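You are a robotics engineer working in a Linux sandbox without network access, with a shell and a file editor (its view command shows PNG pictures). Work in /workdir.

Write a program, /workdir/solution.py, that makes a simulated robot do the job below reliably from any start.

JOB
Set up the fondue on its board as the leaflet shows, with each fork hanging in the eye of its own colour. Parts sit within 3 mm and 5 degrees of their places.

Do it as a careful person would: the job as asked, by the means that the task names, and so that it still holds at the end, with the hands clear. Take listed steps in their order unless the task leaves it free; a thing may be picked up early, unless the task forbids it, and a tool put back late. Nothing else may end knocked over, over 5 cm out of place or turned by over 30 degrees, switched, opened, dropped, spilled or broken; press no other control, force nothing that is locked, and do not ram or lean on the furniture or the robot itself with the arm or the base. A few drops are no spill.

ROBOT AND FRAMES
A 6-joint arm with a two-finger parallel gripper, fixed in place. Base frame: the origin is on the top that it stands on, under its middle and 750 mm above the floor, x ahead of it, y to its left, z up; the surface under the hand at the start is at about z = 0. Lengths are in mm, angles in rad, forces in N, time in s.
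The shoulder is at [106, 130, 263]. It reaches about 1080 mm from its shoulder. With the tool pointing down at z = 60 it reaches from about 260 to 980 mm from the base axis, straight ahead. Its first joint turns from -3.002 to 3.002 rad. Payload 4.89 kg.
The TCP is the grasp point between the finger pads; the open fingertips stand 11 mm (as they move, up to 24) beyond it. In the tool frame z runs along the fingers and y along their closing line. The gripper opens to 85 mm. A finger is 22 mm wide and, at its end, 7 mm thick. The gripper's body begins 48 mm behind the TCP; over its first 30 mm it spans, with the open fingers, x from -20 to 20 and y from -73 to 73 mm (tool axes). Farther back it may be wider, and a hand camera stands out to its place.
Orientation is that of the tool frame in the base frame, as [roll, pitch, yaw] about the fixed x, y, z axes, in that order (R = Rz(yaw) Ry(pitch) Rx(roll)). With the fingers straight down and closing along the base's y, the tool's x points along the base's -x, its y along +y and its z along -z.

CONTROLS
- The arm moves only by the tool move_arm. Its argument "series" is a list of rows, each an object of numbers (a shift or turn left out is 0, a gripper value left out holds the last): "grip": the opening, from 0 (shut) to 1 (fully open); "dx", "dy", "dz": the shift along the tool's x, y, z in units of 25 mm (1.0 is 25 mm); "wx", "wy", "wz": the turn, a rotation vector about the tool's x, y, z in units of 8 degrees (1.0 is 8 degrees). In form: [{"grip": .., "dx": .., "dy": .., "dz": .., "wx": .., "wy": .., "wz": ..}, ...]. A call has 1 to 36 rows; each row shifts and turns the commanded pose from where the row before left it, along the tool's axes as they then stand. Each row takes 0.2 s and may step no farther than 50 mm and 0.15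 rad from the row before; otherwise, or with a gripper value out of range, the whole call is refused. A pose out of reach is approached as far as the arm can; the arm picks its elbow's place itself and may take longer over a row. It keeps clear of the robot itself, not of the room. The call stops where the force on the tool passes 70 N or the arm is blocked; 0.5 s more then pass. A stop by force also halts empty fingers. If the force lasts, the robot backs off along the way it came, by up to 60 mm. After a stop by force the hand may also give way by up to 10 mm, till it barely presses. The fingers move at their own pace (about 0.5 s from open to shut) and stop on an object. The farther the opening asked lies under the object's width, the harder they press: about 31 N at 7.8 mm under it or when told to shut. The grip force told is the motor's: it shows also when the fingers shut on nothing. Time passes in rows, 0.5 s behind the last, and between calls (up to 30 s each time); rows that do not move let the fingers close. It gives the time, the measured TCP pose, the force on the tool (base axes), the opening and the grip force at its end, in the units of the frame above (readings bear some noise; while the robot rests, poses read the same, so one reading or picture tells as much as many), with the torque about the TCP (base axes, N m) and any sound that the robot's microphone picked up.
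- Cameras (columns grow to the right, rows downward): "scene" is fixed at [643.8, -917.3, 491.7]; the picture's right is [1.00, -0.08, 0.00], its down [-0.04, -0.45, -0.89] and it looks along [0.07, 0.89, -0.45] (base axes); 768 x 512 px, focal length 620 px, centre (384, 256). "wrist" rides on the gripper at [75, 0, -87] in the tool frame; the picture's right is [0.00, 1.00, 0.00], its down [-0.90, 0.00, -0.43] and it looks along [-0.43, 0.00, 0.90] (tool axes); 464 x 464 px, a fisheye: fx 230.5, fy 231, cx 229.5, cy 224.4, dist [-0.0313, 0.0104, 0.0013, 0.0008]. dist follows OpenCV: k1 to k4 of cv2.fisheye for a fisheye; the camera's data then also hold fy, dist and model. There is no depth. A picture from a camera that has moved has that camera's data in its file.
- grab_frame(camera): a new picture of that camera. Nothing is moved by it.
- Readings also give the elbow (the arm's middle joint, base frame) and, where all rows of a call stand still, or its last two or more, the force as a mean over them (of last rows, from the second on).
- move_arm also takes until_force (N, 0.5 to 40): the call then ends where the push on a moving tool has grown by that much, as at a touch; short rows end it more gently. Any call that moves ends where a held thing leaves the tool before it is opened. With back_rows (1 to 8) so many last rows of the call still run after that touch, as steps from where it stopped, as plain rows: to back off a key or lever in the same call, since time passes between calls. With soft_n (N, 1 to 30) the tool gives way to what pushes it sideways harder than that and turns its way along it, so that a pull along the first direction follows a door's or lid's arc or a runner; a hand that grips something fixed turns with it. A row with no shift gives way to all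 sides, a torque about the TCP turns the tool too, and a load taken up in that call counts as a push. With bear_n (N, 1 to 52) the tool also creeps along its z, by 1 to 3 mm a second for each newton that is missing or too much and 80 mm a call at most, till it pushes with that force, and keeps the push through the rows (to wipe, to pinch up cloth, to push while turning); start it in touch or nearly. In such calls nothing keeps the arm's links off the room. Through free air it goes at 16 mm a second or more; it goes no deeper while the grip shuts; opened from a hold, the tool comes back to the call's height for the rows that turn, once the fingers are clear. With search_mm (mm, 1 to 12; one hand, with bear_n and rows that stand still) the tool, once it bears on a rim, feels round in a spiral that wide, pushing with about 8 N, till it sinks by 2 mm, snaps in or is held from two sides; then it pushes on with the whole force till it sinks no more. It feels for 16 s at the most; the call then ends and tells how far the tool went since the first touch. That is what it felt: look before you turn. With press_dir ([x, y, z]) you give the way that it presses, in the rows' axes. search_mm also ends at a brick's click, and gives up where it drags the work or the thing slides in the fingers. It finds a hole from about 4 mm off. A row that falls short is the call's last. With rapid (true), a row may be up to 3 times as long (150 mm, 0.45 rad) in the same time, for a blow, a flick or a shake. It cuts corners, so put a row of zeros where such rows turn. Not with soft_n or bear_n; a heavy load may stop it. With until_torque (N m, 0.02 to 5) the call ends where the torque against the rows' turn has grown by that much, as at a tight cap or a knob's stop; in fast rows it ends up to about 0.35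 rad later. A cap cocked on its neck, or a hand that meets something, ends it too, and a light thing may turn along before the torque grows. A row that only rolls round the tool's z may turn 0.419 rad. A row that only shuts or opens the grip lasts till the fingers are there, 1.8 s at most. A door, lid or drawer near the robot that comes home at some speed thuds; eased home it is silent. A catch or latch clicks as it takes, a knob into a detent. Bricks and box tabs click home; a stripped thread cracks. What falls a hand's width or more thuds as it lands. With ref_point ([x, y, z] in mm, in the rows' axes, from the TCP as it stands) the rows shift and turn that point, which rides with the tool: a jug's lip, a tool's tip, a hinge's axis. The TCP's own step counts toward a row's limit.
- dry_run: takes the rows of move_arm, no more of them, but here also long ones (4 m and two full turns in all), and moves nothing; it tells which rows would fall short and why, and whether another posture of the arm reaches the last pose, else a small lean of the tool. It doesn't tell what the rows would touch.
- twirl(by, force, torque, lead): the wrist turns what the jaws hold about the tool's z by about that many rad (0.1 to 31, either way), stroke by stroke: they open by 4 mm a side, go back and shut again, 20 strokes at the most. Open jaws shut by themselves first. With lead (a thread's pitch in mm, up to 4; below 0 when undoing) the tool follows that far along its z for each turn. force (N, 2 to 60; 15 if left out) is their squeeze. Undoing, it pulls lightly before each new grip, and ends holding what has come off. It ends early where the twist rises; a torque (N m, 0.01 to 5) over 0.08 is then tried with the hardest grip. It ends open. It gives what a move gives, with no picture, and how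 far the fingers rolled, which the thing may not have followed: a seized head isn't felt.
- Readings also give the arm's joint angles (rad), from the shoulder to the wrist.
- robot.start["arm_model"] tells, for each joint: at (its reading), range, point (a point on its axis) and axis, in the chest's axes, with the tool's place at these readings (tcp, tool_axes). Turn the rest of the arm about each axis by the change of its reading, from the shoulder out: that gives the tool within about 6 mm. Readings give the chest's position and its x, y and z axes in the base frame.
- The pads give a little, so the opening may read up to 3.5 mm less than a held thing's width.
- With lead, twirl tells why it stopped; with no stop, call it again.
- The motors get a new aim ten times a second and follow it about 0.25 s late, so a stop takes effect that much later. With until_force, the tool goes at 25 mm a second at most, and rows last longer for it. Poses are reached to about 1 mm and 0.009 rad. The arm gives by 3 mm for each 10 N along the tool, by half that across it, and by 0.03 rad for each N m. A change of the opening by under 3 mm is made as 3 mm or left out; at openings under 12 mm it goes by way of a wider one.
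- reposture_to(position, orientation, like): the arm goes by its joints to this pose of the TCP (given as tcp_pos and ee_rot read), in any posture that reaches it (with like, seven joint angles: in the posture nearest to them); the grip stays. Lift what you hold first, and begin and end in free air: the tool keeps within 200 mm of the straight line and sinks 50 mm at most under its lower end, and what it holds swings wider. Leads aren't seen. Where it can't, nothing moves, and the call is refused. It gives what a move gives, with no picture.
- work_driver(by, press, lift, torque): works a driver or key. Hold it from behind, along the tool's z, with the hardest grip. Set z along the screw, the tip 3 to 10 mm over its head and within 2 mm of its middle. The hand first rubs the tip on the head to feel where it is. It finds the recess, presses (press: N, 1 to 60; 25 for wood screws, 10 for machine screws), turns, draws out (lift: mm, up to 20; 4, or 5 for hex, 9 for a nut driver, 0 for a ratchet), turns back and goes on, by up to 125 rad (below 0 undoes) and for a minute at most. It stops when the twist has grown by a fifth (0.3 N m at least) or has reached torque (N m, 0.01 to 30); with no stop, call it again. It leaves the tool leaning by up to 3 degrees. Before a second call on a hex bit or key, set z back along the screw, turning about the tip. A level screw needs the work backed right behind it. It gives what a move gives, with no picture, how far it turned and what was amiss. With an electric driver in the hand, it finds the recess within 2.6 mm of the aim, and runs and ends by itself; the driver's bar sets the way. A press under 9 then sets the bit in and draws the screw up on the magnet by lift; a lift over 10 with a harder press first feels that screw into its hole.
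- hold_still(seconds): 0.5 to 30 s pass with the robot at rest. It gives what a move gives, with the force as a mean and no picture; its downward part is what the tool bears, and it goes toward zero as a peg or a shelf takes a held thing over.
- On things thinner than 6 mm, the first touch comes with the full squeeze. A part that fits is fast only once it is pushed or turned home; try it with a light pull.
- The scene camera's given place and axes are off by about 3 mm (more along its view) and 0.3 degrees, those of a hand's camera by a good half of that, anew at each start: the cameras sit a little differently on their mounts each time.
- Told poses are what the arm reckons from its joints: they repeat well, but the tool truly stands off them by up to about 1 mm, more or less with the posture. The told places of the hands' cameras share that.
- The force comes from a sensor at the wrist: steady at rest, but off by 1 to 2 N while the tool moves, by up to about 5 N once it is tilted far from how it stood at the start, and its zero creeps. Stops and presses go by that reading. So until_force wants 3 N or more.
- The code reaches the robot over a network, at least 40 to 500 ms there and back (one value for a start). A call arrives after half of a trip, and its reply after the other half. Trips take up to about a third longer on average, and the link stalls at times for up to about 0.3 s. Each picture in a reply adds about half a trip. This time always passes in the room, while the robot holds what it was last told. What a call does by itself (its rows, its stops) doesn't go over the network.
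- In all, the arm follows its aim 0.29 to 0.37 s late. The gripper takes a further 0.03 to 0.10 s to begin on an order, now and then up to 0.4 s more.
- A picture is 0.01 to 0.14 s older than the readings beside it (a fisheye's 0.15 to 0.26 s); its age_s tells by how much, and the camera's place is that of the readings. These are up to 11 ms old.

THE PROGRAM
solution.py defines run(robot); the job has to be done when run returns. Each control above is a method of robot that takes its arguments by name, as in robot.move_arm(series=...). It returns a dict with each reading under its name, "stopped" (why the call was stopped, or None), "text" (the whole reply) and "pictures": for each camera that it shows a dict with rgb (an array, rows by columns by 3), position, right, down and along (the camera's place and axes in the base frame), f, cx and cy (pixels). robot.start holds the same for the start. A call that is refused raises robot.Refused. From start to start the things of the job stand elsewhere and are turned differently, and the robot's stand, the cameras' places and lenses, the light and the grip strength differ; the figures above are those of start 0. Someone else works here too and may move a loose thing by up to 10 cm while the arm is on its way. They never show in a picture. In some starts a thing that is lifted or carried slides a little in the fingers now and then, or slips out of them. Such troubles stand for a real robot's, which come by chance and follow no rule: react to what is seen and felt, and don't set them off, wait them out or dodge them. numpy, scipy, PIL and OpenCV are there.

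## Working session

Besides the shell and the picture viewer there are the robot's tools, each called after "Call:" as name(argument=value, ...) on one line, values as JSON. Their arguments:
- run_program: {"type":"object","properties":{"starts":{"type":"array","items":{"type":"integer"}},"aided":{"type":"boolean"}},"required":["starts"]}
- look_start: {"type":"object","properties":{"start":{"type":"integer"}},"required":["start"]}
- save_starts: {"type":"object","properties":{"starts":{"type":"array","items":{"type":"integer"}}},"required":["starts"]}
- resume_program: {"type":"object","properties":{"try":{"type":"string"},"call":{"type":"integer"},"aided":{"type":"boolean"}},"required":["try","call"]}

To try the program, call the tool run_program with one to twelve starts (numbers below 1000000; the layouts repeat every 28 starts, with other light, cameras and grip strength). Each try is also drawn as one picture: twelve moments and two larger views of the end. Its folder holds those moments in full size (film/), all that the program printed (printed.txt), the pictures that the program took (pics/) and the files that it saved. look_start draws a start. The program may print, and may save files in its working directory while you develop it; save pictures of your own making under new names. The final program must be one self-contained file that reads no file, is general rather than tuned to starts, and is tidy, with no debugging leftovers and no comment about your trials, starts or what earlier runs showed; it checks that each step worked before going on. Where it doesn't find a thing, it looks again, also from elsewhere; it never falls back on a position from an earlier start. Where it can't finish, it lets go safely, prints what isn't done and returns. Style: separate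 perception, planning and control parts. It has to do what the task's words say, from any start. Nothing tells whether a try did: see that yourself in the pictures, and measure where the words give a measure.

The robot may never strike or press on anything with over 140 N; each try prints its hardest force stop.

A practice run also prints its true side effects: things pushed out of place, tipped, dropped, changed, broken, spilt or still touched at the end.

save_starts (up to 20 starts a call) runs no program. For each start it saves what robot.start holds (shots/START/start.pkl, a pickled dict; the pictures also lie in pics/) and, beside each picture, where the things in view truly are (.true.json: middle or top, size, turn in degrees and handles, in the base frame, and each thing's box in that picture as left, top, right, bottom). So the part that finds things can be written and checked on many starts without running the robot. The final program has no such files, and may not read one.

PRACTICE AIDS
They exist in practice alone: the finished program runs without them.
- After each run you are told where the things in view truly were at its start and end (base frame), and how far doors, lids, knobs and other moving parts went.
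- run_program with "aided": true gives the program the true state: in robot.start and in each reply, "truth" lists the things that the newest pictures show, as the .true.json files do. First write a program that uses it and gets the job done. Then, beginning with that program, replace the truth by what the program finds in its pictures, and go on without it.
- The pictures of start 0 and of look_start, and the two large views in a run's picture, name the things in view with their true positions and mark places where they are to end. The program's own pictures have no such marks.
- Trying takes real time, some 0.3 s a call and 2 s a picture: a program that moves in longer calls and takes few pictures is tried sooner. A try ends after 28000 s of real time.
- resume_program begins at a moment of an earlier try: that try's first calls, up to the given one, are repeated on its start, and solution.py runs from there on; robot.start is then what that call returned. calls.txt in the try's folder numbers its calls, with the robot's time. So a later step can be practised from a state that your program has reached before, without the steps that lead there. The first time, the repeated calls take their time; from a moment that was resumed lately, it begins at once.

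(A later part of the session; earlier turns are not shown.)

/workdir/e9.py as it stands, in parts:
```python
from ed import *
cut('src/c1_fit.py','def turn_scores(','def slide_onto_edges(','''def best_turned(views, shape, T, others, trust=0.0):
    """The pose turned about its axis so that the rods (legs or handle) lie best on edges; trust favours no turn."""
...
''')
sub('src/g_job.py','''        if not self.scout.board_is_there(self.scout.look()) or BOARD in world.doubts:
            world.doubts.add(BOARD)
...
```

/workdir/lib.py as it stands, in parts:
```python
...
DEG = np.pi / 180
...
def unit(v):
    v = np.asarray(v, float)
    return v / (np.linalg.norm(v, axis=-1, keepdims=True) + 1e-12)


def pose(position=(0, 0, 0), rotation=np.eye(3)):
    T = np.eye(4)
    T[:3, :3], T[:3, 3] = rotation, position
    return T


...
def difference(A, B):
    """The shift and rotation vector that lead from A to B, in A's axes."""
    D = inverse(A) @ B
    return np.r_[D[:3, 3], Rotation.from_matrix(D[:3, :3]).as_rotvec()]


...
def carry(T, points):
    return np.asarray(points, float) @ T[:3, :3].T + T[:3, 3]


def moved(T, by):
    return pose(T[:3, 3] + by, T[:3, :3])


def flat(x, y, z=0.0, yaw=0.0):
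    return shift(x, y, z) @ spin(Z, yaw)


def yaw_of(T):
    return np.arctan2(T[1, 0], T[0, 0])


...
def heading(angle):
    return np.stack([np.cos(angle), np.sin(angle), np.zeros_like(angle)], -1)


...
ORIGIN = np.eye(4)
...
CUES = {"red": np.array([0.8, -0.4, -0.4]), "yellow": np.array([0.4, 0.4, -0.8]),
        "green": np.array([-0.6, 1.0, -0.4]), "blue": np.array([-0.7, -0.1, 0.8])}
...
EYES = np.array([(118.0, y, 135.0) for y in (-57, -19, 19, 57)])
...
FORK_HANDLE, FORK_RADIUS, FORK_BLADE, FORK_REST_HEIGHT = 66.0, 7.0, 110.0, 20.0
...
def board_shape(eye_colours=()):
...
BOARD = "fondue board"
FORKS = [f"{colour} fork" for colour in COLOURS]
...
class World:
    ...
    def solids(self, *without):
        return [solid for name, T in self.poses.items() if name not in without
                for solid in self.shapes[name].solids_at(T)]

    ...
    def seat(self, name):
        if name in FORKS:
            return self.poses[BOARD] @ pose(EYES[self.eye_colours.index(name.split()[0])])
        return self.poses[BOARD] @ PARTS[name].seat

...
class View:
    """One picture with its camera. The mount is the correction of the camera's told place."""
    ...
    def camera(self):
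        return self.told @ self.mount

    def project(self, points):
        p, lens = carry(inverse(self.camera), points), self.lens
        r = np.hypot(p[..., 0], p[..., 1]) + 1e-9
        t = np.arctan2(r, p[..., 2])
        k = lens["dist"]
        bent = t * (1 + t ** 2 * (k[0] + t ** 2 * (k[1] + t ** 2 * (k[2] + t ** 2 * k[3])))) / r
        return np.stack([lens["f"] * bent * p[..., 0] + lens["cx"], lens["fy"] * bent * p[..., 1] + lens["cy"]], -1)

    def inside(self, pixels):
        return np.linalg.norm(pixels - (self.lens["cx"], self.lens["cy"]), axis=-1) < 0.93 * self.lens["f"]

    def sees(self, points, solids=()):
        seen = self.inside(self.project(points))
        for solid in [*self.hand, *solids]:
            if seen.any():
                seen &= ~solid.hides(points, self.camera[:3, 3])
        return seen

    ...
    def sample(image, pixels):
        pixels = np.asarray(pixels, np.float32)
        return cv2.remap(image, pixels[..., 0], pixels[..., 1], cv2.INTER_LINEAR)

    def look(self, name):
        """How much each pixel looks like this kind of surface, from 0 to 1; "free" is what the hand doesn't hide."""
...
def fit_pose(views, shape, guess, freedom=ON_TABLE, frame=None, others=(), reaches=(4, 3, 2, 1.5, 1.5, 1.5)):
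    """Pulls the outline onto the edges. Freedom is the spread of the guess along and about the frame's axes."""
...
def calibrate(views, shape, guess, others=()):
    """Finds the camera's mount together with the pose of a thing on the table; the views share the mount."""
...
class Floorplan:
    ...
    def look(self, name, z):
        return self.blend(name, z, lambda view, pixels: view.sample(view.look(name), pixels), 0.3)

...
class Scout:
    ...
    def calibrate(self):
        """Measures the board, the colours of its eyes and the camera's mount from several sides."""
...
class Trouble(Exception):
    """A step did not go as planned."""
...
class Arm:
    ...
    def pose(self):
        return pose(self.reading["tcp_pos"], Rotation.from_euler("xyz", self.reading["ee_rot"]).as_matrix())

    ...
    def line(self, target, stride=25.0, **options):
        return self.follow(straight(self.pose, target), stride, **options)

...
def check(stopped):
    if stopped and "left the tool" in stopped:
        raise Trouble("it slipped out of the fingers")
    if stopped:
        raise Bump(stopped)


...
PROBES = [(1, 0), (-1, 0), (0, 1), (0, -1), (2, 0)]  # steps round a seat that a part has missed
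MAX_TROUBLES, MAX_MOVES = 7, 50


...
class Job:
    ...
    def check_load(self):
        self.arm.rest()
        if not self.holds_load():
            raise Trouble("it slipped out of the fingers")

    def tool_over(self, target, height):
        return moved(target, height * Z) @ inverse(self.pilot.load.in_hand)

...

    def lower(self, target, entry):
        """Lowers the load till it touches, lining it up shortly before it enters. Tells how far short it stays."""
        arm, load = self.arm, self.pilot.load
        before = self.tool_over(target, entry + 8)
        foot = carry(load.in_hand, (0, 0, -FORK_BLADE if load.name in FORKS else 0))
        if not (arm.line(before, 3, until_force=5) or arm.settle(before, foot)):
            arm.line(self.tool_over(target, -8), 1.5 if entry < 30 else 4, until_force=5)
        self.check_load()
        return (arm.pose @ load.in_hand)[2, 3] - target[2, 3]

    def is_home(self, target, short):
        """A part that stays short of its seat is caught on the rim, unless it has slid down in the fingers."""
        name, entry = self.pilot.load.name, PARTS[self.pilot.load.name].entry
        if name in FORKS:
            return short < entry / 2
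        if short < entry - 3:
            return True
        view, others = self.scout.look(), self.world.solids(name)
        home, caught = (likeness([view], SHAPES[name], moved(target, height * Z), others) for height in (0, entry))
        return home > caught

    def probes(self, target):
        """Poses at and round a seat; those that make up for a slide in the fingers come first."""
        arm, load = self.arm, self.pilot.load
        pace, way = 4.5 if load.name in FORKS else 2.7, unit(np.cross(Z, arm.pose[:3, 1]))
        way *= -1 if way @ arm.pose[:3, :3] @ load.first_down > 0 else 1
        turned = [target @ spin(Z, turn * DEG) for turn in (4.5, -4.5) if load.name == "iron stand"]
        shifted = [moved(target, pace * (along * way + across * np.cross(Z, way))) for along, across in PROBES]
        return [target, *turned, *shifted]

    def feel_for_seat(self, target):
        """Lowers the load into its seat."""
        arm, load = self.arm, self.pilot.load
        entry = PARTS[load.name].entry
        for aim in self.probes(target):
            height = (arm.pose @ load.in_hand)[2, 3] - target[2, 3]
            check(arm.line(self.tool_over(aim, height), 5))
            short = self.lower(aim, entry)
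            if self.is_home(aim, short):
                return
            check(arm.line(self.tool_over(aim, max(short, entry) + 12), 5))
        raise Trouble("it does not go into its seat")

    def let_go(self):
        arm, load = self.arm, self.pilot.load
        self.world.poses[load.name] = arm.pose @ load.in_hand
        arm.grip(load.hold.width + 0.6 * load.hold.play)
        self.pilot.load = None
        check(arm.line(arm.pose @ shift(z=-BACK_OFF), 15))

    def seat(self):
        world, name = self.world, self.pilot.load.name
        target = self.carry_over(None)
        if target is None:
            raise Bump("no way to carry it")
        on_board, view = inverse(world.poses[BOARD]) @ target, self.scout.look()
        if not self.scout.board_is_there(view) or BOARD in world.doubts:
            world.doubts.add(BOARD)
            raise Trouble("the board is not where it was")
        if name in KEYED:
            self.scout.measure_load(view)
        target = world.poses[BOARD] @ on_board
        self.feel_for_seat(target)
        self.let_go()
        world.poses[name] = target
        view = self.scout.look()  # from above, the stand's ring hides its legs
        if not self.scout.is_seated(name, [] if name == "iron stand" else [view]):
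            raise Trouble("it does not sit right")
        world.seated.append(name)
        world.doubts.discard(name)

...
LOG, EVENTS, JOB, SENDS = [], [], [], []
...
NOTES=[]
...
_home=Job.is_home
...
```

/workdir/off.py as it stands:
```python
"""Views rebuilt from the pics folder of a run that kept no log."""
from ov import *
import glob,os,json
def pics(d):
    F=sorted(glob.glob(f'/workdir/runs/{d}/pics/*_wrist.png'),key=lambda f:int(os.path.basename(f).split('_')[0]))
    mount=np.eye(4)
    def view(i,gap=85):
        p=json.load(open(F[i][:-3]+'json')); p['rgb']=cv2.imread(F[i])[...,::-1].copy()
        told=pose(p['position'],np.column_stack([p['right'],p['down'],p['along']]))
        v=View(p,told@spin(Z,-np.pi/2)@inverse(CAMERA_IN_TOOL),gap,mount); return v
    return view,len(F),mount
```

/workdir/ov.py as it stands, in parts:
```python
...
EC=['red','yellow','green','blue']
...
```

```bash
cd /workdir && cp final_v28.py solution.py && md5sum solution.py final.py && ls runs | tail -4 && diff -r src src_v28 && echo same; cat lint.py; sed -n 130,252p src/e2_grasp.py
```

```text
d89afe50f6bd0477c4dbf119dcf28352  solution.py
d89afe50f6bd0477c4dbf119dcf28352  final.py
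028_start1019
029_start1015
030_start1015
031_start1019
same
import ast,re,sys,collections
s=open('final.py').read(); t=ast.parse(s)
words=collections.Counter(re.findall(r'[A-Za-z_][A-Za-z_0-9]*',re.sub(r'""".*?"""|#.*?$','',s,flags=re.S|re.M)))
for n in ast.walk(t):
    names=[]
    if isinstance(n,(ast.FunctionDef,ast.ClassDef)): names=[n.name]
    elif isinstance(n,ast.Name) and isinstance(n.ctx,ast.Store): names=[n.id]
    elif isinstance(n,ast.Attribute) and isinstance(n.ctx,ast.Store): names=[n.attr]
    elif isinstance(n,ast.alias): names=[n.asname or n.name]
    elif isinstance(n,ast.arg): names=[n.arg]
    for k in names:
        if words[k]<2 and not k.startswith('__'): print('unused',k,getattr(n,'lineno',''))
for f in ast.walk(t):
    if isinstance(f,ast.FunctionDef):
        st={n.id for n in ast.walk(f) if isinstance(n,ast.Name) and isinstance(n.ctx,ast.Store)}|{a.arg for a in f.args.args}
        ld={n.id for n in ast.walk(f) if isinstance(n,ast.Name) and isinstance(n.ctx,ast.Load)}
        for k in st-ld-{'_','self'}: print('unused local',f.name,k)
for i,l in enumerate(s.split('\n'),1):
    if len(l)>120: print('long',i,l.strip()[:150])
    return targets, q, cost + 6 * np.abs(puts[:, 2, 1])


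class Transfers:
    """The ways to take a part from where it is and to put it elsewhere."""

    def __init__(self, kin, world, name, seating_only=False):
        self.kin, self.world, self.name = kin, world, name
        self.sources, self.takes = like_poses(name, world.poses[name]), []
        clearance = Clearance(kin, world.solids(), grasping=True)
        for hold in holds(name, world.poses[name]):
            if hold.seats or not seating_only:
                q, cost = stance_costs(clearance, self.sources @ hold.entry, hold, LIFT)
                if np.isfinite(cost).any():
                    self.takes.append((hold, q, hold.cost + cost + 6 * np.abs((self.sources @ hold.tool)[:, 2, 1])))

    def to(self, spot):
        """Transfers to a spot on the table, or to the part's seat (None); the best come first."""
        found = []
        for hold, q_take, take_cost in self.takes:
            if hold.seats or spot is not None:
                _, q_put, put_cost = target_costs(self.kin, self.world, self.name, hold, spot)
                travel = np.nan_to_num(np.abs(q_take[:, None] - q_put)).max(-1)
                best = (take_cost[:, None] + put_cost + 0.15 * travel).min(1)
                found += [Transfer(best[i], self.name, hold, self.sources[i], spot)
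                          for i in np.argsort(best)[:3] if np.isfinite(best[i])]
        return sorted(found, key=lambda transfer: transfer.cost)


def plan_targets(kin, world, name, hold, spot, q_now):
    """The poses in which a part that is in the hand can be seated or set down; the best come first."""
    targets, q, cost = target_costs(kin, world, name, hold, spot)
    cost = cost + 0.15 * np.nan_to_num(np.abs(q - q_now)).max(-1)
    return [targets[i] for i in np.argsort(cost) if np.isfinite(cost[i])]


def free_spots(world, name, count=10):
    """Poses on the table, within easy reach, where the part would be well clear of everything else."""
    balls, solids = SHAPES[name].balls, world.solids(name) + world.hazards(name) + ROBOT_PLATE
    spots = []
    for x, y in lattice(range(100, 900, 25), range(-700, 500, 25)):
        if 330 < np.hypot(x, y) < 800:
            if name in FORKS:
                spots += [lying(x, y, FORK_RADIUS, np.arctan2(y, x) + a * DEG) for a in (0, 45, -45, 90)]
            else:
                spots.append(flat(x, y, 0, yaw_of(world.poses[name])))
    centres = np.array([carry(T, balls[:, :3]) for T in spots])
    room = nearest(solids, centres) - balls[:, 3]
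    room = np.minimum(room, world.depth_on_table(centres) - balls[:, 3] + 25).min(1)
    merit = np.minimum(room, 70) - 0.05 * np.linalg.norm(centres.mean(1) - world.poses[name][:3, 3], axis=1)
    chosen = []
    for i in np.argsort(-merit):
        if room[i] > 24 and len(chosen) < count and all(np.abs(centres[i] - centres[k]).max() > 70 for k in chosen):
            chosen.append(i)
    return [spots[i] for i in chosen]


def price(transfers):
    return transfers[0].cost if transfers else np.inf


def plan_parking(kin, world, name):
    """Transfers that bring the part to a free spot."""
    return min(map(Transfers(kin, world, name).to, free_spots(world, name)), key=price, default=[])


def plan_clearing(kin, world, name):
    """Transfers that bring a neighbour out of the hand's way to the part, and the price of that detour."""
    loose = sorted((other for other in PARTS if other in world.poses and other not in (name, *world.seated)),
                   key=lambda other: np.linalg.norm((world.poses[other] - world.poses[name])[:3, 3]))[:2]
    for blockers in (loose[:1], loose[1:], loose):
        cleared = world.with_poses(dict.fromkeys(blockers))
        if blockers and Transfers(kin, cleared, name).takes:
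            neighbour = Transfers(kin, world, blockers[0])
            for spot in free_spots(world, blockers[0]):
                aside = neighbour.to(spot)
                after = aside and Transfers(kin, cleared.with_poses({blockers[0]: spot}), name).takes
                if after:
                    least = min(cost.min() for _, _, cost in after)
                    return 2 * DETOUR_PRICE * len(blockers) + price(aside) + least, aside
    return np.inf, []


def plan_move(kin, world, name):
    """Transfers that seat the part, or else that bring it, or a neighbour in the hand's way, to a free spot.

    Gives them with the price of all that it takes to seat the part."""
    ways = Transfers(kin, world, name)
    best = [] if is_askew(name, world.poses[name]) else ways.to(None)
    best_price = price(best)
    if best_price < DETOUR_PRICE + 2:
        return best_price, best
    for rank, spot in enumerate(free_spots(world, name, 50)):
        if rank >= 10 and best_price < (DETOUR_PRICE + 3 if name in FORKS else np.inf):
            break
        first = ways.to(spot)
        if DETOUR_PRICE + price(first) < best_price:
            second = Transfers(kin, world.with_poses({name: spot}), name, seating_only=True).to(None)
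            if DETOUR_PRICE + price(first) + price(second) < best_price:
                best, best_price = first, DETOUR_PRICE + price(first) + price(second)
    return (best_price, best) if best else plan_clearing(kin, world, name)


LEAFLET_GRIPS = [LEAFLET_FACE @ shift(0, 140, -2) @ spin(X, 90 * DEG) @ spin(Z, turn) for turn in (0, np.pi)]


def plan_leaflet_shift(kin, world, name, home, present_price):
    """A pose of the leaflet near its home that lets the outstretched arm get at the part, if that is worth it."""
    if present_price < 5:
        return None
    free_price = plan_move(kin, world.with_poses({"leaflet": None}), name)[0]
    if not free_price + 2 < present_price:
        return None
    others = world.solids("leaflet") + ROBOT_PLATE
    foot = at_height(lattice(range(-210, 211, 30), (-96, 0, 96)), 10)
    best, best_price = None, present_price - 1
    for back, turn in ((25, 0), (15, -8), (15, 8), (20, -13), (20, 13), (30, -18), (30, 18)):
        T = home @ flat(0, back, 0, turn * DEG)
        if best_price > free_price + 0.05 * abs(turn) and nearest(others, carry(T, foot)).min() > 15:
            shifted_price = plan_move(kin, world.with_poses({"leaflet": T}), name)[0] + 0.05 * abs(turn)
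            if shifted_price < best_price:
                best, best_price = T, shifted_price
    return best
```

```bash
cd /workdir && cat > f4.py <<'E'
from off import *
# mount and board pose of the two tries, from their calibration views
out={}
for d,b in (('028_start1015',(645,69,49)),('028_start1019',(637,24,50))):
    view,n,m=pics(d); B=flat(b[0],b[1],0,b[2]*DEG); S=board_shape(EC)
    V=[view(i) for i in range(1,18)]
    good=[v for v in V if 200<np.linalg.norm(v.camera[:3,3]-B[:3,3])<400 and fit_pose([v],S,B).merit>0.45]
    T=calibrate(good,S,B)
    print(d,len(good),T[:3,3].round(1),round(yaw_of(T)/DEG,2),difference(ORIGIN,m).round(4))
    out[d]=(m.copy(),T)
    for i in ((60,64,68) if '1015' in d else (48,52,56,60)):
        v=view(i,14); f=fit_pose([v],S,T,freedom=np.array([4, 4, 0.15, 0.001, 0.001, 0.015]))
        print('   ',i,f.points,round(f.support,2),(carry(f.pose,EYES[[0,-1]])-carry(T,EYES[[0,-1]])).round(1).tolist())
pickle.dump(out,open('m28.pkl','wb'))
E
python3 f4.py
```

```text
028_start1015 4 [644.7  69.   -0. ] 49.06 [-0.2  -1.42 -2.22 -0.    0.   -0.  ]
    60 144 0.77 [[-0.2, 0.3, -0.0], [-0.7, -0.2, -0.0]]
    64 185 0.76 [[-0.2, 0.2, -0.0], [-0.6, -0.2, -0.0]]
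    68 138 0.66 [[-0.7, -0.2, -0.0], [-0.7, -0.2, -0.0]]
028_start1019 4 [636.2  23.8   0. ] 50.23 [-1.19  0.7  -2.3  -0.    0.    0.  ]
    48 72 0.82 [[-0.2, -0.1, -0.0], [0.1, 0.3, -0.0]]
    52 134 0.77 [[0.1, 0.1, 0.0], [-0.0, -0.1, -0.0]]
    56 135 0.72 [[-0.1, -0.0, 0.0], [0.1, 0.2, 0.0]]
    60 142 0.67 [[0.1, 0.0, -0.0], [0.4, 0.3, -0.0]]
```

```bash
cd /workdir && python3 - <<'E'
import re
p='src/c1_fit.py'; s=open(p).read()
s+='''

def eye_cover(view, colour, eye, others):
    """How far something pale cuts through the colour of an eye's top, from 0 to 1, on its near and its far side."""
    facing, cover = np.arctan2(*(view.camera[:3, 3] - eye)[1::-1]), []
    for side, radius in ((0, 9.5), (np.pi, 8.5)):
        arc = eye - Z + radius * heading(facing + side + np.linspace(-70, 70, 29) * DEG)
        tint = View.sample(view.rgb, view.project(arc)[None])[0] @ CUES[colour]
        level = np.percentile(tint, 75)
        is_shown = level > 15 and view.sees(arc[7:-7] + Z, others).all()
        cover.append(np.clip(1 - tint[7:-7].min() / level, 0, 1) if is_shown else np.nan)
    return cover


def miss_of_eye(view, colour, eye, others):
    """The way from an eye to a shank that runs past it, or None. A shank in the eye hides only its far side."""
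    near, far = eye_cover(view, colour, eye, others)
    toward = unit((view.camera[:3, 3] - eye) * (1, 1, 0))
    return toward if near > 0.5 else -toward if far < 0.35 else None
'''
open(p,'w').write(s)
p='src/g_job.py'; s=open(p).read()
def rep(a,b):
    global s
    assert s.count(a)==1,a
    s=s.replace(a,b)
rep('''MAX_TROUBLES, MAX_MOVES = 7, 50
''','''THREADED, BESIDE_EYE = 32.0, 14.5  # how far a fork is in when its eye is looked at, and how far off if it runs past
MAX_TROUBLES, MAX_MOVES = 7, 50
''')
rep('''    def lower(self, target, entry):
        """Lowers the load till it touches, lining it up shortly before it enters. Tells how far short it stays."""''',
'''    def lower(self, target, entry, end=-8.0):
        """Lowers the load till it touches or is at the end height, lining it up shortly before it enters.

        Tells how far short of the target it stays."""''')
rep("arm.line(self.tool_over(target, -8), 1.5 if entry < 30 else 4, until_force=5)","arm.line(self.tool_over(target, end), 1.5 if entry < 30 else 4, until_force=5)")
rep("            return short < entry / 2\n","            return short < entry - THREADED / 2\n")
rep('''        """Poses at and round a seat; those that make up for a slide in the fingers come first."""
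        arm, load = self.arm, self.pilot.load
        pace, way = 4.5 if load.name in FORKS else 2.7, unit(np.cross(Z, arm.pose[:3, 1]))
''','''        """Poses at and round a seat; those that make up for a slide in the fingers come first.

        A fork sinks at its handle's end, which takes its tines the other way."""
        arm, load = self.arm, self.pilot.load
        pace, way = -4.5 if load.name in FORKS else 2.7, unit(np.cross(Z, arm.pose[:3, 1]))
''')
rep('''    def feel_for_seat(self, target):
        """Lowers the load into its seat."""''','''    def feel_for_seat(self, target, end=-8.0):
        """Lowers the load into its seat, and gives the pose at which it went in."""''')
rep('''            short = self.lower(aim, entry)
            if self.is_home(aim, short):
                return
''','''            short = self.lower(aim, entry, end)
            if self.is_home(aim, short):
                return aim
''')
rep('''    def let_go(self):
''','''    def hang(self, target):
        """Threads a fork through its eye, and lowers it further only once a view shows its shank inside."""
        arm, name, aim = self.arm, self.pilot.load.name, target
        for _ in range(3):
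            aim = self.feel_for_seat(aim, FORK_BLADE - THREADED)
            miss = miss_of_eye(arm.look(), name.split()[0], target[:3, 3], self.world.solids(name, BOARD))
            if miss is None:
                arm.line(self.tool_over(aim, -8), 4, until_force=5)
                self.check_load()
                return
            check(arm.line(self.tool_over(aim, FORK_BLADE + 12), 5))
            aim = moved(aim, -BESIDE_EYE * miss)
        raise Trouble("it does not go into its eye")

    def let_go(self):
''')
rep('''        self.feel_for_seat(target)
        self.let_go()
''','''        if name in FORKS:
            self.hang(target)
        else:
            self.feel_for_seat(target)
        self.let_go()
''')
open(p,'w').write(s)
E
cat > inj.py <<'E'

EYELOG=[]
_cover=eye_cover
def eye_cover(view,colour,eye,others):
    c=_cover(view,colour,eye,others); l=LOG[-1]; off=np.nan
    toward=unit((view.camera[:3,3]-eye)*(1,1,0))
    if l['truth']:
        t=min([t for t in l['truth'] if t['name']=='fondue fork'],key=lambda t:np.linalg.norm(np.array(t['centre'])-eye-56*Z))
        off=(np.array(t['centre'])-eye)@toward
    l['eye']=(colour,eye,off,c)
    NOTES.append(f"{colour[0]} {off:.0f}:{c[0]:.2f}/{c[1]:.2f}")
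    return c
_hang=Job.hang
_rng=np.random.default_rng()
_errs=list(_rng.permutation([-16,16,-9,10]))
def dev_hang(self,target):
    e=_errs.pop() if _errs else 0
    ld=self.pilot.load; way=unit(np.cross(Z,self.arm.pose[:3,1]))
    ld.in_hand=moved(ld.in_hand,e*(way@self.arm.pose[:3,:3])); NOTES.append(f'[{e}]')
    return _hang(self,target)
Job.hang=dev_hang
def dev_home(self,target,short):
    r=_home(self,target,short)
    if not r: NOTES.append(f'rim{short:.0f}')
    return r
Job.is_home=dev_home
E
bash mk.sh; python3 lint.py; grep -n "^def moved" -A4 final.py; grep -n "^def heading" -A4 final.py; cat lib.py inj.py > solution.py; python3 -c "import solution"; diff final_v28.py final.py | wc -l
```

```text
unused run 2310
64:def moved(T, by):
65-    return pose(T[:3, 3] + by, T[:3, :3])
66-
67-
68-def flat(x, y, z=0.0, yaw=0.0):
90:def heading(angle):
91-    return np.stack([np.cos(angle), np.sin(angle), np.zeros_like(angle)], -1)
92-
93-
94-def hand_down(yaw=0.0, lean=0.0):
84
```

Call:
run_program(starts=[1015,1019,2001,2002,2003,2004,2005,2006,2007,2008], aided=true)

```text
start 1015: the program ran to its end; ended at 987 s after 583 calls; force stops 0; side effects: none; picture: runs/032_start1015/film.png
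truly, at the start (base frame, mm): fondue board middle [645.0, 69.0, 68.0], turned 49.0 degrees; burner cup middle [1077.0, 217.0, 12.0], turned 160.0 degrees; fuel tin middle [668.0, -141.0, 20.0], turned -106.0 degrees; flame ring middle [754.0, -44.0, 8.0], turned 41.0 degrees; snuffer middle [838.0, 57.0, 16.0], turned 16.0 degrees; iron stand middle [931.0, 139.0, 43.0], turned -138.0 degrees; fondue pot middle [861.0, 306.0, 36.0], turned 131.0 degrees; pot lid middle [430.0, -131.0, 20.0], turned 49.0 degrees; fondue fork middle [574.0, -324.0, 20.0], turned -54.0 degrees; fondue fork middle [552.0, -295.0, 20.0], turned -54.0 degrees; fondue fork middle [531.0, -266.0, 20.0], turned -54.0 degrees; fondue fork middle [510.0, -237.0, 20.0], turned -54.0 degrees; fork rest middle [540.0, -282.0, 12.0], turned -144.0 degrees
truly, at the end (base frame, mm): fondue board middle [645.0, 69.0, 68.0], turned 49.0 degrees; burner cup middle [606.0, 24.0, 30.0], turned 64.0 degrees; fuel tin middle [606.0, 23.0, 42.0], turned -93.0 degrees; flame ring middle [606.0, 23.0, 58.0], turned 42.0 degrees; snuffer middle [717.0, 76.0, 34.0], turned 41.0 degrees; iron stand middle [606.0, 24.0, 61.0], turned 169.0 degrees; fondue pot middle [629.0, 4.0, 133.0], turned 50.0 degrees; pot lid middle [605.0, 24.0, 182.0], turned 80.0 degrees; fondue fork middle [708.0, 170.0, 113.0], turned 98.0 degrees; fondue fork middle [765.0, 121.0, 113.0], turned 36.0 degrees; fondue fork middle [675.0, 194.0, 121.0], turned 115.0 degrees; fondue fork middle [736.0, 145.0, 113.0], turned 85.0 degrees
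Traceback (most recent call last):
  File "solution.py", line 2313, in run
    job.assemble()
    ~~~~~~~~~~~~^^
  File "solution.py", line 2300, in assemble
    self.persist(self.advance)
    ~~~~~~~~~~~~^^^^^^^^^^^^^^
  File "solution.py", line 2226, in persist
    return action()
  File "solution.py", line 2277, in advance
    transfers = self.plan(name)
  File "solution.py", line 2258, in plan
    raise Lost(f"the {name} is nowhere to be seen")
<run_path>.Lost: the blue fork is nowhere to be seen

Stopped: the blue fork is nowhere to be seen. Not done: blue fork.
[10] | rim110 | rim108 | r -4:0.36/0.38 | [-16] | y 15:0.79/0.83 | y 1:0.03/0.35 | [-9] | rim110 | rim110 | g 15:0.94/0.98 | g -0:0.04/0.66 | [16] | b -9:0.09/0.53

start 1019: the program ran to its end; ended at 776 s after 395 calls; force stops 0; side effects: none; picture: runs/032_start1019/film.png
truly, at the start (base frame, mm): fondue board middle [637.0, 24.0, 68.0], turned 50.0 degrees; burner cup middle [1047.0, 345.0, 12.0], turned 174.0 degrees; fuel tin middle [900.0, 43.0, 20.0], turned 56.0 degrees; flame ring middle [765.0, -79.0, 8.0], turned 59.0 degrees; snuffer middle [714.0, -149.0, 16.0], turned 24.0 degrees; iron stand middle [971.0, 139.0, 43.0], turned 52.0 degrees; fondue pot middle [850.0, 292.0, 36.0], turned 155.0 degrees; pot lid middle [353.0, -77.0, 20.0], turned 80.0 degrees; fondue fork middle [562.0, -357.0, 20.0], turned -53.0 degrees; fondue fork middle [540.0, -329.0, 20.0], turned -53.0 degrees; fondue fork middle [518.0, -300.0, 20.0], turned -53.0 degrees; fondue fork middle [496.0, -272.0, 20.0], turned -53.0 degrees; fork rest middle [527.0, -316.0, 12.0], turned -143.0 degrees
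truly, at the end (base frame, mm): fondue board middle [637.0, 24.0, 68.0], turned 50.0 degrees; burner cup middle [599.0, -23.0, 30.0], turned -167.0 degrees; fuel tin middle [598.0, -24.0, 42.0], turned 30.0 degrees; flame ring middle [597.0, -23.0, 58.0], turned 61.0 degrees; snuffer middle [709.0, 32.0, 34.0], turned 56.0 degrees; iron stand middle [598.0, -23.0, 61.0], turned 51.0 degrees; fondue pot middle [621.0, -42.0, 133.0], turned 51.0 degrees; pot lid middle [598.0, -24.0, 182.0], turned 106.0 degrees; fondue fork middle [562.0, -357.0, 20.0], turned -53.0 degrees; fondue fork middle [756.0, 78.0, 113.0], turned 81.0 degrees; fondue fork middle [518.0, -300.0, 20.0], turned -53.0 degrees; fondue fork middle [692.0, 95.0, 25.0], turned 90.0 degrees; leaflet middle [578.0, 378.0, 133.0], turned 45.0 degrees
Traceback (most recent call last):
  File "solution.py", line 2313, in run
    job.assemble()
    ~~~~~~~~~~~~^^
  File "solution.py", line 2300, in assemble
    self.persist(self.advance)
    ~~~~~~~~~~~~^^^^^^^^^^^^^^
  File "solution.py", line 2232, in persist
    raise Lost(reason)
<run_path>.Lost: no free spot to set it down

Stopped: no free spot to set it down. Not done: yellow fork, green fork, blue fork.
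20 fuel tin: it slipped out of the fingers | [-16] | r 15:0.76/0.74 | r 0:0.04/0.53 | [-9] | rim111 | rim111 | y 14:0.84/0.85 | y -1:0.11/0.27 | y 14:0.82/0.87 | 63 yellow fork: it does not go into its eye | 63 yellow fork: no free spot to set it down | 63 yellow fork: no free spot to set it down | 63 yellow fork: no free spot to set it down | 63 yellow fork: no free spot to set it down | 63 yellow fork: no free spot to set it down | 63 yellow fork: no free spot to set it down

start 2001: the program ran to its end; ended at 750 s after 472 calls; force stops 0; side effects: none; picture: runs/032_start2001/film.png
truly, at the start (base frame, mm): fondue board middle [552.0, -15.0, 68.0], turned 43.0 degrees; burner cup middle [1019.0, 190.0, 12.0], turned -64.0 degrees; fuel tin middle [565.0, -201.0, 20.0], turned 31.0 degrees; flame ring middle [658.0, -176.0, 8.0], turned 77.0 degrees; snuffer middle [781.0, -17.0, 16.0], turned 99.0 degrees; iron stand middle [902.0, 36.0, 43.0], turned -48.0 degrees; fondue pot middle [848.0, 201.0, 36.0], turned -46.0 degrees; pot lid middle [315.0, -154.0, 20.0], turned 39.0 degrees; fondue fork middle [480.0, -321.0, 20.0], turned -37.0 degrees; fondue fork middle [451.0, -300.0, 20.0], turned -37.0 degrees; fondue fork middle [422.0, -278.0, 20.0], turned -37.0 degrees; fondue fork middle [393.0, -257.0, 20.0], turned -37.0 degrees; leaflet middle [463.0, 279.0, 133.0], turned 32.0 degrees
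truly, at the end (base frame, mm): fondue board middle [552.0, -15.0, 68.0], turned 43.0 degrees; burner cup middle [508.0, -56.0, 30.0], turned -9.0 degrees; fuel tin middle [508.0, -56.0, 42.0], turned 43.0 degrees; flame ring middle [508.0, -56.0, 58.0], turned 82.0 degrees; snuffer middle [624.0, -17.0, 34.0], turned 131.0 degrees; iron stand middle [508.0, -56.0, 61.0], turned -77.0 degrees; fondue pot middle [528.0, -77.0, 133.0], turned 43.0 degrees; pot lid middle [507.0, -56.0, 182.0], turned 76.0 degrees; fondue fork middle [626.0, 78.0, 113.0], turned -22.0 degrees; fondue fork middle [677.0, 22.0, 113.0], turned 19.0 degrees; fondue fork middle [600.0, 106.0, 113.0], turned -15.0 degrees; fondue fork middle [651.0, 51.0, 113.0], turned 92.0 degrees; leaflet middle [463.0, 279.0, 133.0], turned 32.0 degrees
The fondue is set up.
26 ?snuffer | 26 snuffer: it is not where it was | 40 fondue pot: it slipped out of the fingers | [16] | rim108 | r -19:0.03/0.07 | rim110 | rim110 | r -0:0.06/0.38 | [-9] | rim110 | y 4:0.13/0.43 | [-16] | g 15:1.00/1.00 | g 2:0.05/0.82 | [10] | b -5:0.06/0.71

start 2002: the program ran to its end; ended at 887 s after 551 calls; force stops 0; side effects: none; picture: runs/032_start2002/film.png
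truly, at the start (base frame, mm): fondue board middle [509.0, -169.0, 68.0], turned 3.0 degrees; burner cup middle [956.0, -358.0, 12.0], turned -5.0 degrees; fuel tin middle [319.0, -319.0, 20.0], turned -136.0 degrees; flame ring middle [424.0, -363.0, 8.0], turned -86.0 degrees; snuffer middle [536.0, -343.0, 16.0], turned 120.0 degrees; iron stand middle [774.0, -345.0, 43.0], turned -81.0 degrees; fondue pot middle [908.0, -129.0, 36.0], turned -83.0 degrees; pot lid middle [214.0, -121.0, 20.0], turned -31.0 degrees; fondue fork middle [168.0, -373.0, 20.0], turned -95.0 degrees; fondue fork middle [171.0, -337.0, 20.0], turned -95.0 degrees; fondue fork middle [174.0, -302.0, 20.0], turned -95.0 degrees; fondue fork middle [177.0, -266.0, 20.0], turned -95.0 degrees; fork rest middle [171.0, -319.0, 12.0], turned 175.0 degrees
truly, at the end (base frame, mm): fondue board middle [509.0, -169.0, 68.0], turned 3.0 degrees; burner cup middle [448.0, -172.0, 30.0], turned -14.0 degrees; fuel tin middle [448.0, -173.0, 42.0], turned -104.0 degrees; flame ring middle [448.0, -173.0, 58.0], turned -66.0 degrees; snuffer middle [562.0, -217.0, 34.0], turned 147.0 degrees; iron stand middle [449.0, -171.0, 61.0], turned -117.0 degrees; fondue pot middle [450.0, -202.0, 133.0], turned 3.0 degrees; pot lid middle [448.0, -173.0, 182.0], turned -29.0 degrees; fondue fork middle [625.0, -145.0, 113.0], turned 61.0 degrees; fondue fork middle [629.0, -221.0, 113.0], turned 56.0 degrees; fondue fork middle [624.0, -107.0, 113.0], turned 67.0 degrees; fondue fork middle [627.0, -182.0, 113.0], turned 102.0 degrees; leaflet middle [582.0, 111.0, 133.0], turned 0.0 degrees
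The fondue is set up.
[-9] | rim110 | rim110 | r 14:0.82/0.73 | r -1:0.04/0.47 | [-16] | y 16:0.76/0.74 | y -0:0.06/0.38 | [10] | rim112 | g -16:0.07/0.10 | g 1:0.08/0.69 | [16] | b -17:0.09/0.13 | b -2:0.03/0.82

start 2003: the program ran to its end; ended at 647 s after 386 calls; force stops 0; side effects: none; picture: runs/032_start2003/film.png
truly, at the start (base frame, mm): fondue board middle [573.0, -10.0, 68.0], turned 43.0 degrees; burner cup middle [959.0, 180.0, 12.0], turned 92.0 degrees; fuel tin middle [637.0, -219.0, 20.0], turned 69.0 degrees; flame ring middle [824.0, -87.0, 8.0], turned 57.0 degrees; snuffer middle [731.0, -69.0, 16.0], turned 105.0 degrees; iron stand middle [907.0, 21.0, 43.0], turned 128.0 degrees; fondue pot middle [878.0, 331.0, 36.0], turned 123.0 degrees; pot lid middle [337.0, -137.0, 20.0], turned 57.0 degrees; fondue fork middle [449.0, -429.0, 20.0], turned -72.0 degrees; fondue fork middle [438.0, -395.0, 20.0], turned -72.0 degrees; fondue fork middle [426.0, -361.0, 20.0], turned -72.0 degrees; fondue fork middle [415.0, -327.0, 20.0], turned -72.0 degrees; fork rest middle [430.0, -379.0, 12.0], turned -162.0 degrees
truly, at the end (base frame, mm): fondue board middle [573.0, -10.0, 68.0], turned 43.0 degrees; burner cup middle [529.0, -51.0, 30.0], turned 63.0 degrees; fuel tin middle [530.0, -51.0, 42.0], turned 75.0 degrees; flame ring middle [529.0, -50.0, 58.0], turned 28.0 degrees; snuffer middle [645.0, -12.0, 34.0], turned 135.0 degrees; iron stand middle [529.0, -52.0, 61.0], turned 163.0 degrees; fondue pot middle [550.0, -72.0, 133.0], turned 44.0 degrees; pot lid middle [529.0, -50.0, 182.0], turned 88.0 degrees; fondue fork middle [449.0, -429.0, 20.0], turned -72.0 degrees; fondue fork middle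 [698.0, 29.0, 113.0], turned -23.0 degrees; fondue fork middle [426.0, -361.0, 20.0], turned -72.0 degrees; fondue fork middle [631.0, 53.0, 25.0], turned 79.0 degrees; leaflet middle [486.0, 299.0, 133.0], turned 47.0 degrees
Traceback (most recent call last):
  File "solution.py", line 2313, in run
    job.assemble()
    ~~~~~~~~~~~~^^
  File "solution.py", line 2300, in assemble
    self.persist(self.advance)
    ~~~~~~~~~~~~^^^^^^^^^^^^^^
  File "solution.py", line 2232, in persist
    raise Lost(reason)
<run_path>.Lost: no free spot to set it down

Stopped: no free spot to set it down. Not done: yellow fork, green fork, blue fork.
18 ?fuel tin | 18 fuel tin: it is not where it was | [-16] | r 16:0.95/1.00 | r 2:0.12/0.71 | [-9] | rim109 | rim109 | y 14:0.65/0.72 | y 0:0.13/0.18 | y 14:0.74/0.74 | 63 yellow fork: it does not go into its eye | 63 yellow fork: no free spot to set it down | 63 yellow fork: no free spot to set it down | 63 yellow fork: no free spot to set it down | 63 yellow fork: no free spot to set it down | 63 yellow fork: no free spot to set it down | 63 yellow fork: no free spot to set it down

start 2004: the program ran to its end; ended at 1174 s after 728 calls; force stops 0; side effects: none; picture: runs/032_start2004/film.png
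truly, at the start (base frame, mm): fondue board middle [477.0, -426.0, 68.0], turned -2.0 degrees; burner cup middle [950.0, -551.0, 12.0], turned -119.0 degrees; fuel tin middle [318.0, -612.0, 20.0], turned -178.0 degrees; flame ring middle [458.0, -603.0, 8.0], turned 84.0 degrees; snuffer middle [593.0, -635.0, 16.0], turned -81.0 degrees; iron stand middle [769.0, -574.0, 43.0], turned -100.0 degrees; fondue pot middle [801.0, -391.0, 36.0], turned 100.0 degrees; pot lid middle [203.0, -293.0, 20.0], turned -27.0 degrees; fondue fork middle [159.0, -610.0, 20.0], turned -98.0 degrees; fondue fork middle [164.0, -575.0, 20.0], turned -98.0 degrees; fondue fork middle [168.0, -539.0, 20.0], turned -98.0 degrees; fondue fork middle [173.0, -503.0, 20.0], turned -98.0 degrees; leaflet middle [635.0, -143.0, 133.0], turned -4.0 degrees
truly, at the end (base frame, mm): fondue board middle [477.0, -426.0, 68.0], turned -2.0 degrees; burner cup middle [417.0, -423.0, 30.0], turned -71.0 degrees; fuel tin middle [417.0, -424.0, 42.0], turned -163.0 degrees; flame ring middle [417.0, -424.0, 58.0], turned 88.0 degrees; snuffer middle [527.0, -477.0, 34.0], turned -48.0 degrees; iron stand middle [416.0, -423.0, 61.0], turned -122.0 degrees; fondue pot middle [417.0, -453.0, 133.0], turned -1.0 degrees; pot lid middle [416.0, -423.0, 182.0], turned 1.0 degrees; fondue fork middle [595.0, -411.0, 113.0], turned -42.0 degrees; fondue fork middle [592.0, -487.0, 113.0], turned 60.0 degrees; fondue fork middle [597.0, -373.0, 113.0], turned 90.0 degrees; fondue fork middle [594.0, -449.0, 113.0], turned 84.0 degrees; leaflet middle [635.0, -146.0, 133.0], turned -4.0 degrees
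The fondue is set up.
26 ?fuel tin | 26 fuel tin: it is not where it was | [-16] | r 16:0.83/0.82 | r 2:0.09/0.57 | [10] | rim111 | y -15:0.08/0.03 | y -0:0.15/0.29 | y 14:0.73/0.77 | 73 yellow fork: it does not go into its eye | [-9] | rim110 | rim110 | y 13:0.86/0.84 | y -1:0.07/0.32 | y 13:0.86/0.84 | 80 yellow fork: it does not go into its eye | [16] | y -16:0.13/0.14 | y -2:0.13/0.32 | rim110 | rim110 | y 17:0.83/0.80 | 87 yellow fork: it does not go into its eye | [0] | y 1:0.06/0.36 | [0] | g 2:0.19/0.89 | [0] | b 1:0.10/0.67

start 2005: the program ran to its end; ended at 863 s after 527 calls; force stops 0; side effects: none; picture: runs/032_start2005/film.png
truly, at the start (base frame, mm): fondue board middle [610.0, 43.0, 68.0], turned 41.0 degrees; burner cup middle [972.0, 200.0, 12.0], turned 132.0 degrees; fuel tin middle [632.0, -170.0, 20.0], turned 153.0 degrees; flame ring middle [740.0, -130.0, 8.0], turned 128.0 degrees; snuffer middle [812.0, -6.0, 16.0], turned -119.0 degrees; iron stand middle [919.0, 68.0, 43.0], turned 50.0 degrees; fondue pot middle [823.0, 257.0, 36.0], turned -62.0 degrees; pot lid middle [419.0, -157.0, 20.0], turned 42.0 degrees; fondue fork middle [553.0, -345.0, 20.0], turned -55.0 degrees; fondue fork middle [532.0, -316.0, 20.0], turned -55.0 degrees; fondue fork middle [511.0, -287.0, 20.0], turned -55.0 degrees; fondue fork middle [490.0, -257.0, 20.0], turned -55.0 degrees; fork rest middle [520.0, -303.0, 12.0], turned -145.0 degrees
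truly, at the end (base frame, mm): fondue board middle [610.0, 43.0, 68.0], turned 41.0 degrees; burner cup middle [565.0, 3.0, 30.0], turned 138.0 degrees; fuel tin middle [565.0, 3.0, 42.0], turned 170.0 degrees; flame ring middle [565.0, 3.0, 58.0], turned 139.0 degrees; snuffer middle [682.0, 39.0, 34.0], turned -90.0 degrees; iron stand middle [564.0, 4.0, 61.0], turned 42.0 degrees; fondue pot middle [584.0, -19.0, 133.0], turned 41.0 degrees; pot lid middle [564.0, 3.0, 182.0], turned 72.0 degrees; fondue fork middle [685.0, 135.0, 113.0], turned 90.0 degrees; fondue fork middle [736.0, 77.0, 113.0], turned 25.0 degrees; fondue fork middle [660.0, 163.0, 113.0], turned 96.0 degrees; fondue fork middle [710.0, 106.0, 113.0], turned 82.0 degrees; leaflet middle [582.0, 359.0, 133.0], turned 44.0 degrees
The fondue is set up.
15 ?iron stand | 15 burner cup: something near it has moved | [16] | rim108 | rim108 | rim109 | rim107 | r -15:0.13/0.19 | rim109 | rim109 | rim109 | r 1:0.25/0.71 | [-9] | rim110 | rim110 | y 14:0.90/0.92 | y 0:0.08/0.50 | [10] | rim110 | g -14:0.13/0.19 | g 1:0.09/0.53 | [-16] | b 17:1.00/1.00 | b 2:0.06/0.75

start 2006: the program ran to its end; ended at 991 s after 553 calls; force stops 0; side effects: none; picture: runs/032_start2006/film.png
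truly, at the start (base frame, mm): fondue board middle [569.0, -68.0, 68.0], turned 7.0 degrees; burner cup middle [999.0, -287.0, 12.0], turned -95.0 degrees; fuel tin middle [501.0, -273.0, 20.0], turned -134.0 degrees; flame ring middle [600.0, -255.0, 8.0], turned -168.0 degrees; snuffer middle [678.0, -292.0, 16.0], turned 148.0 degrees; iron stand middle [880.0, -203.0, 43.0], turned 4.0 degrees; fondue pot middle [868.0, -31.0, 36.0], turned 99.0 degrees; pot lid middle [271.0, -43.0, 20.0], turned -8.0 degrees; fondue fork middle [290.0, -268.0, 20.0], turned -92.0 degrees; fondue fork middle [291.0, -232.0, 20.0], turned -92.0 degrees; fondue fork middle [292.0, -196.0, 20.0], turned -92.0 degrees; fondue fork middle [293.0, -160.0, 20.0], turned -92.0 degrees; leaflet middle [677.0, 200.0, 133.0], turned -2.0 degrees
truly, at the end (base frame, mm): fondue board middle [586.0, -16.0, 68.0], turned 8.0 degrees; burner cup middle [526.0, -24.0, 30.0], turned 21.0 degrees; fuel tin middle [527.0, -24.0, 42.0], turned -108.0 degrees; flame ring middle [526.0, -24.0, 58.0], turned -154.0 degrees; snuffer middle [644.0, -58.0, 34.0], turned 169.0 degrees; iron stand middle [526.0, -24.0, 61.0], turned 8.0 degrees; fondue pot middle [530.0, -53.0, 133.0], turned 8.0 degrees; pot lid middle [527.0, -24.0, 182.0], turned 0.0 degrees; fondue fork middle [700.0, 19.0, 113.0], turned 7.0 degrees; fondue fork middle [711.0, -57.0, 113.0], turned 20.0 degrees; fondue fork middle [695.0, 57.0, 113.0], turned 41.0 degrees; fondue fork middle [705.0, -18.0, 113.0], turned 66.0 degrees; leaflet middle [677.0, 200.0, 133.0], turned -2.0 degrees
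The fondue is set up.
9 ?fondue board | [16] | r -17:0.06/0.03 | r -2:0.05/0.37 | [-16] | y 15:0.77/0.75 | y 1:0.12/0.46 | [-9] | rim110 | rim110 | g 12:1.00/0.99 | g -1:0.05/0.55 | [10] | rim110 | b -15:0.06/0.10 | b -1:0.04/0.58

start 2007: the program ran to its end; ended at 742 s after 436 calls; force stops 0; side effects: none; picture: runs/032_start2007/film.png
truly, at the start (base frame, mm): fondue board middle [486.0, -430.0, 68.0], turned -12.0 degrees; burner cup middle [964.0, -511.0, 12.0], turned 93.0 degrees; fuel tin middle [364.0, -628.0, 20.0], turned 45.0 degrees; flame ring middle [452.0, -628.0, 8.0], turned 103.0 degrees; snuffer middle [568.0, -623.0, 16.0], turned 10.0 degrees; iron stand middle [762.0, -612.0, 43.0], turned 45.0 degrees; fondue pot middle [806.0, -421.0, 36.0], turned 87.0 degrees; pot lid middle [210.0, -339.0, 20.0], turned -19.0 degrees; fondue fork middle [149.0, -615.0, 20.0], turned -80.0 degrees; fondue fork middle [143.0, -580.0, 20.0], turned -80.0 degrees; fondue fork middle [137.0, -544.0, 20.0], turned -80.0 degrees; fondue fork middle [131.0, -509.0, 20.0], turned -80.0 degrees; fork rest middle [138.0, -563.0, 12.0], turned -170.0 degrees; leaflet middle [597.0, -145.0, 133.0], turned 1.0 degrees
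truly, at the end (base frame, mm): fondue board middle [486.0, -430.0, 68.0], turned -12.0 degrees; burner cup middle [427.0, -419.0, 30.0], turned 129.0 degrees; fuel tin middle [427.0, -418.0, 42.0], turned 57.0 degrees; flame ring middle [427.0, -418.0, 58.0], turned 102.0 degrees; snuffer middle [527.0, -490.0, 34.0], turned 35.0 degrees; iron stand middle [428.0, -418.0, 61.0], turned -11.0 degrees; fondue pot middle [421.0, -447.0, 133.0], turned -12.0 degrees; pot lid middle [427.0, -418.0, 182.0], turned 6.0 degrees; fondue fork middle [486.0, -344.0, 25.0], turned -142.0 degrees; fondue fork middle [590.0, -510.0, 113.0], turned -30.0 degrees; fondue fork middle [137.0, -544.0, 20.0], turned -81.0 degrees; fondue fork middle [598.0, -472.0, 113.0], turned 39.0 degrees; leaflet middle [598.0, -143.0, 133.0], turned 1.0 degrees
Traceback (most recent call last):
  File "solution.py", line 2313, in run
    job.assemble()
    ~~~~~~~~~~~~^^
  File "solution.py", line 2300, in assemble
    self.persist(self.advance)
    ~~~~~~~~~~~~^^^^^^^^^^^^^^
  File "solution.py", line 2232, in persist
    raise Lost(reason)
<run_path>.Lost: no free spot to set it down

Stopped: no free spot to set it down. Not done: green fork, blue fork.
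[-9] | rim110 | r 3:0.11/0.53 | [10] | rim110 | rim108 | y -5:0.06/0.35 | [16] | g -16:0.07/0.08 | g -2:0.06/0.33 | g 14:0.94/0.95 | 69 green fork: it does not go into its eye | 69 green fork: no free spot to set it down | 69 green fork: no free spot to set it down | 69 green fork: no free spot to set it down | 69 green fork: no free spot to set it down | 69 green fork: no free spot to set it down | 69 green fork: no free spot to set it down

start 2008: the program ran to its end; ended at 1844 s after 953 calls; force stops 0; side effects: none; picture: runs/032_start2008/film.png
truly, at the start (base frame, mm): fondue board middle [602.0, -122.0, 68.0], turned -5.0 degrees; burner cup middle [1048.0, -247.0, 12.0], turned -166.0 degrees; fuel tin middle [512.0, -335.0, 20.0], turned -85.0 degrees; flame ring middle [635.0, -310.0, 8.0], turned 16.0 degrees; snuffer middle [714.0, -302.0, 16.0], turned -1.0 degrees; iron stand middle [863.0, -285.0, 43.0], turned -24.0 degrees; fondue pot middle [933.0, -99.0, 36.0], turned 81.0 degrees; pot lid middle [323.0, 23.0, 20.0], turned -85.0 degrees; fondue fork middle [342.0, -281.0, 20.0], turned -81.0 degrees; fondue fork middle [336.0, -245.0, 20.0], turned -81.0 degrees; fondue fork middle [331.0, -210.0, 20.0], turned -81.0 degrees; fondue fork middle [325.0, -174.0, 20.0], turned -81.0 degrees; leaflet middle [740.0, 173.0, 133.0], turned -15.0 degrees
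truly, at the end (base frame, mm): fondue board middle [602.0, -122.0, 68.0], turned -5.0 degrees; burner cup middle [542.0, -118.0, 30.0], turned -92.0 degrees; fuel tin middle [543.0, -118.0, 42.0], turned -66.0 degrees; flame ring middle [542.0, -118.0, 58.0], turned 27.0 degrees; snuffer middle [650.0, -176.0, 34.0], turned 7.0 degrees; iron stand middle [542.0, -118.0, 61.0], turned -5.0 degrees; fondue pot middle [539.0, -148.0, 133.0], turned -5.0 degrees; pot lid middle [541.0, -117.0, 182.0], turned -107.0 degrees; fondue fork middle [721.0, -113.0, 113.0], turned 35.0 degrees; fondue fork middle [715.0, -189.0, 113.0], turned -47.0 degrees; fondue fork middle [724.0, -75.0, 113.0], turned 41.0 degrees; fondue fork middle [718.0, -150.0, 113.0], turned 41.0 degrees; leaflet middle [740.0, 173.0, 133.0], turned -15.0 degrees
The fondue is set up.
22 flame ring: it slipped out of the fingers | 43 ?fondue pot | 43 fondue pot: it is not where it was | 52 fondue pot: it does not sit right | 60 fondue pot: it does not sit right | [10] | rim110 | rim108 | r -4:0.17/0.53 | [-16] | rim108 | rim108 | rim108 | rim108 | y 17:0.83/0.84 | rim109 | rim109 | rim109 | rim109 | rim109 | rim109 | 85 yellow fork: it does not go into its seat | [-9] | rim110 | y 2:0.09/0.33 | y 17:0.79/0.77 | y 2:0.15/0.31 | 92 yellow fork: it does not go into its eye | [16] | y -17:0.15/0.03 | y -1:0.10/0.25 | rim108 | rim110 | y 18:0.76/0.76 | 99 yellow fork: it does not go into its eye | [0] | y -1:0.17/0.10 | y 13:0.76/0.78 | y -0:0.16/0.32 | 106 yellow fork: it does not go into its eye | [0] | y -1:0.15/0.12 | rim108 | rim110 | y 19:0.79/0.73 | rim110 | y -0:0.16/0.39 | [0] | g 1:0.22/0.61 | [0] | b -0:0.10/0.70
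```

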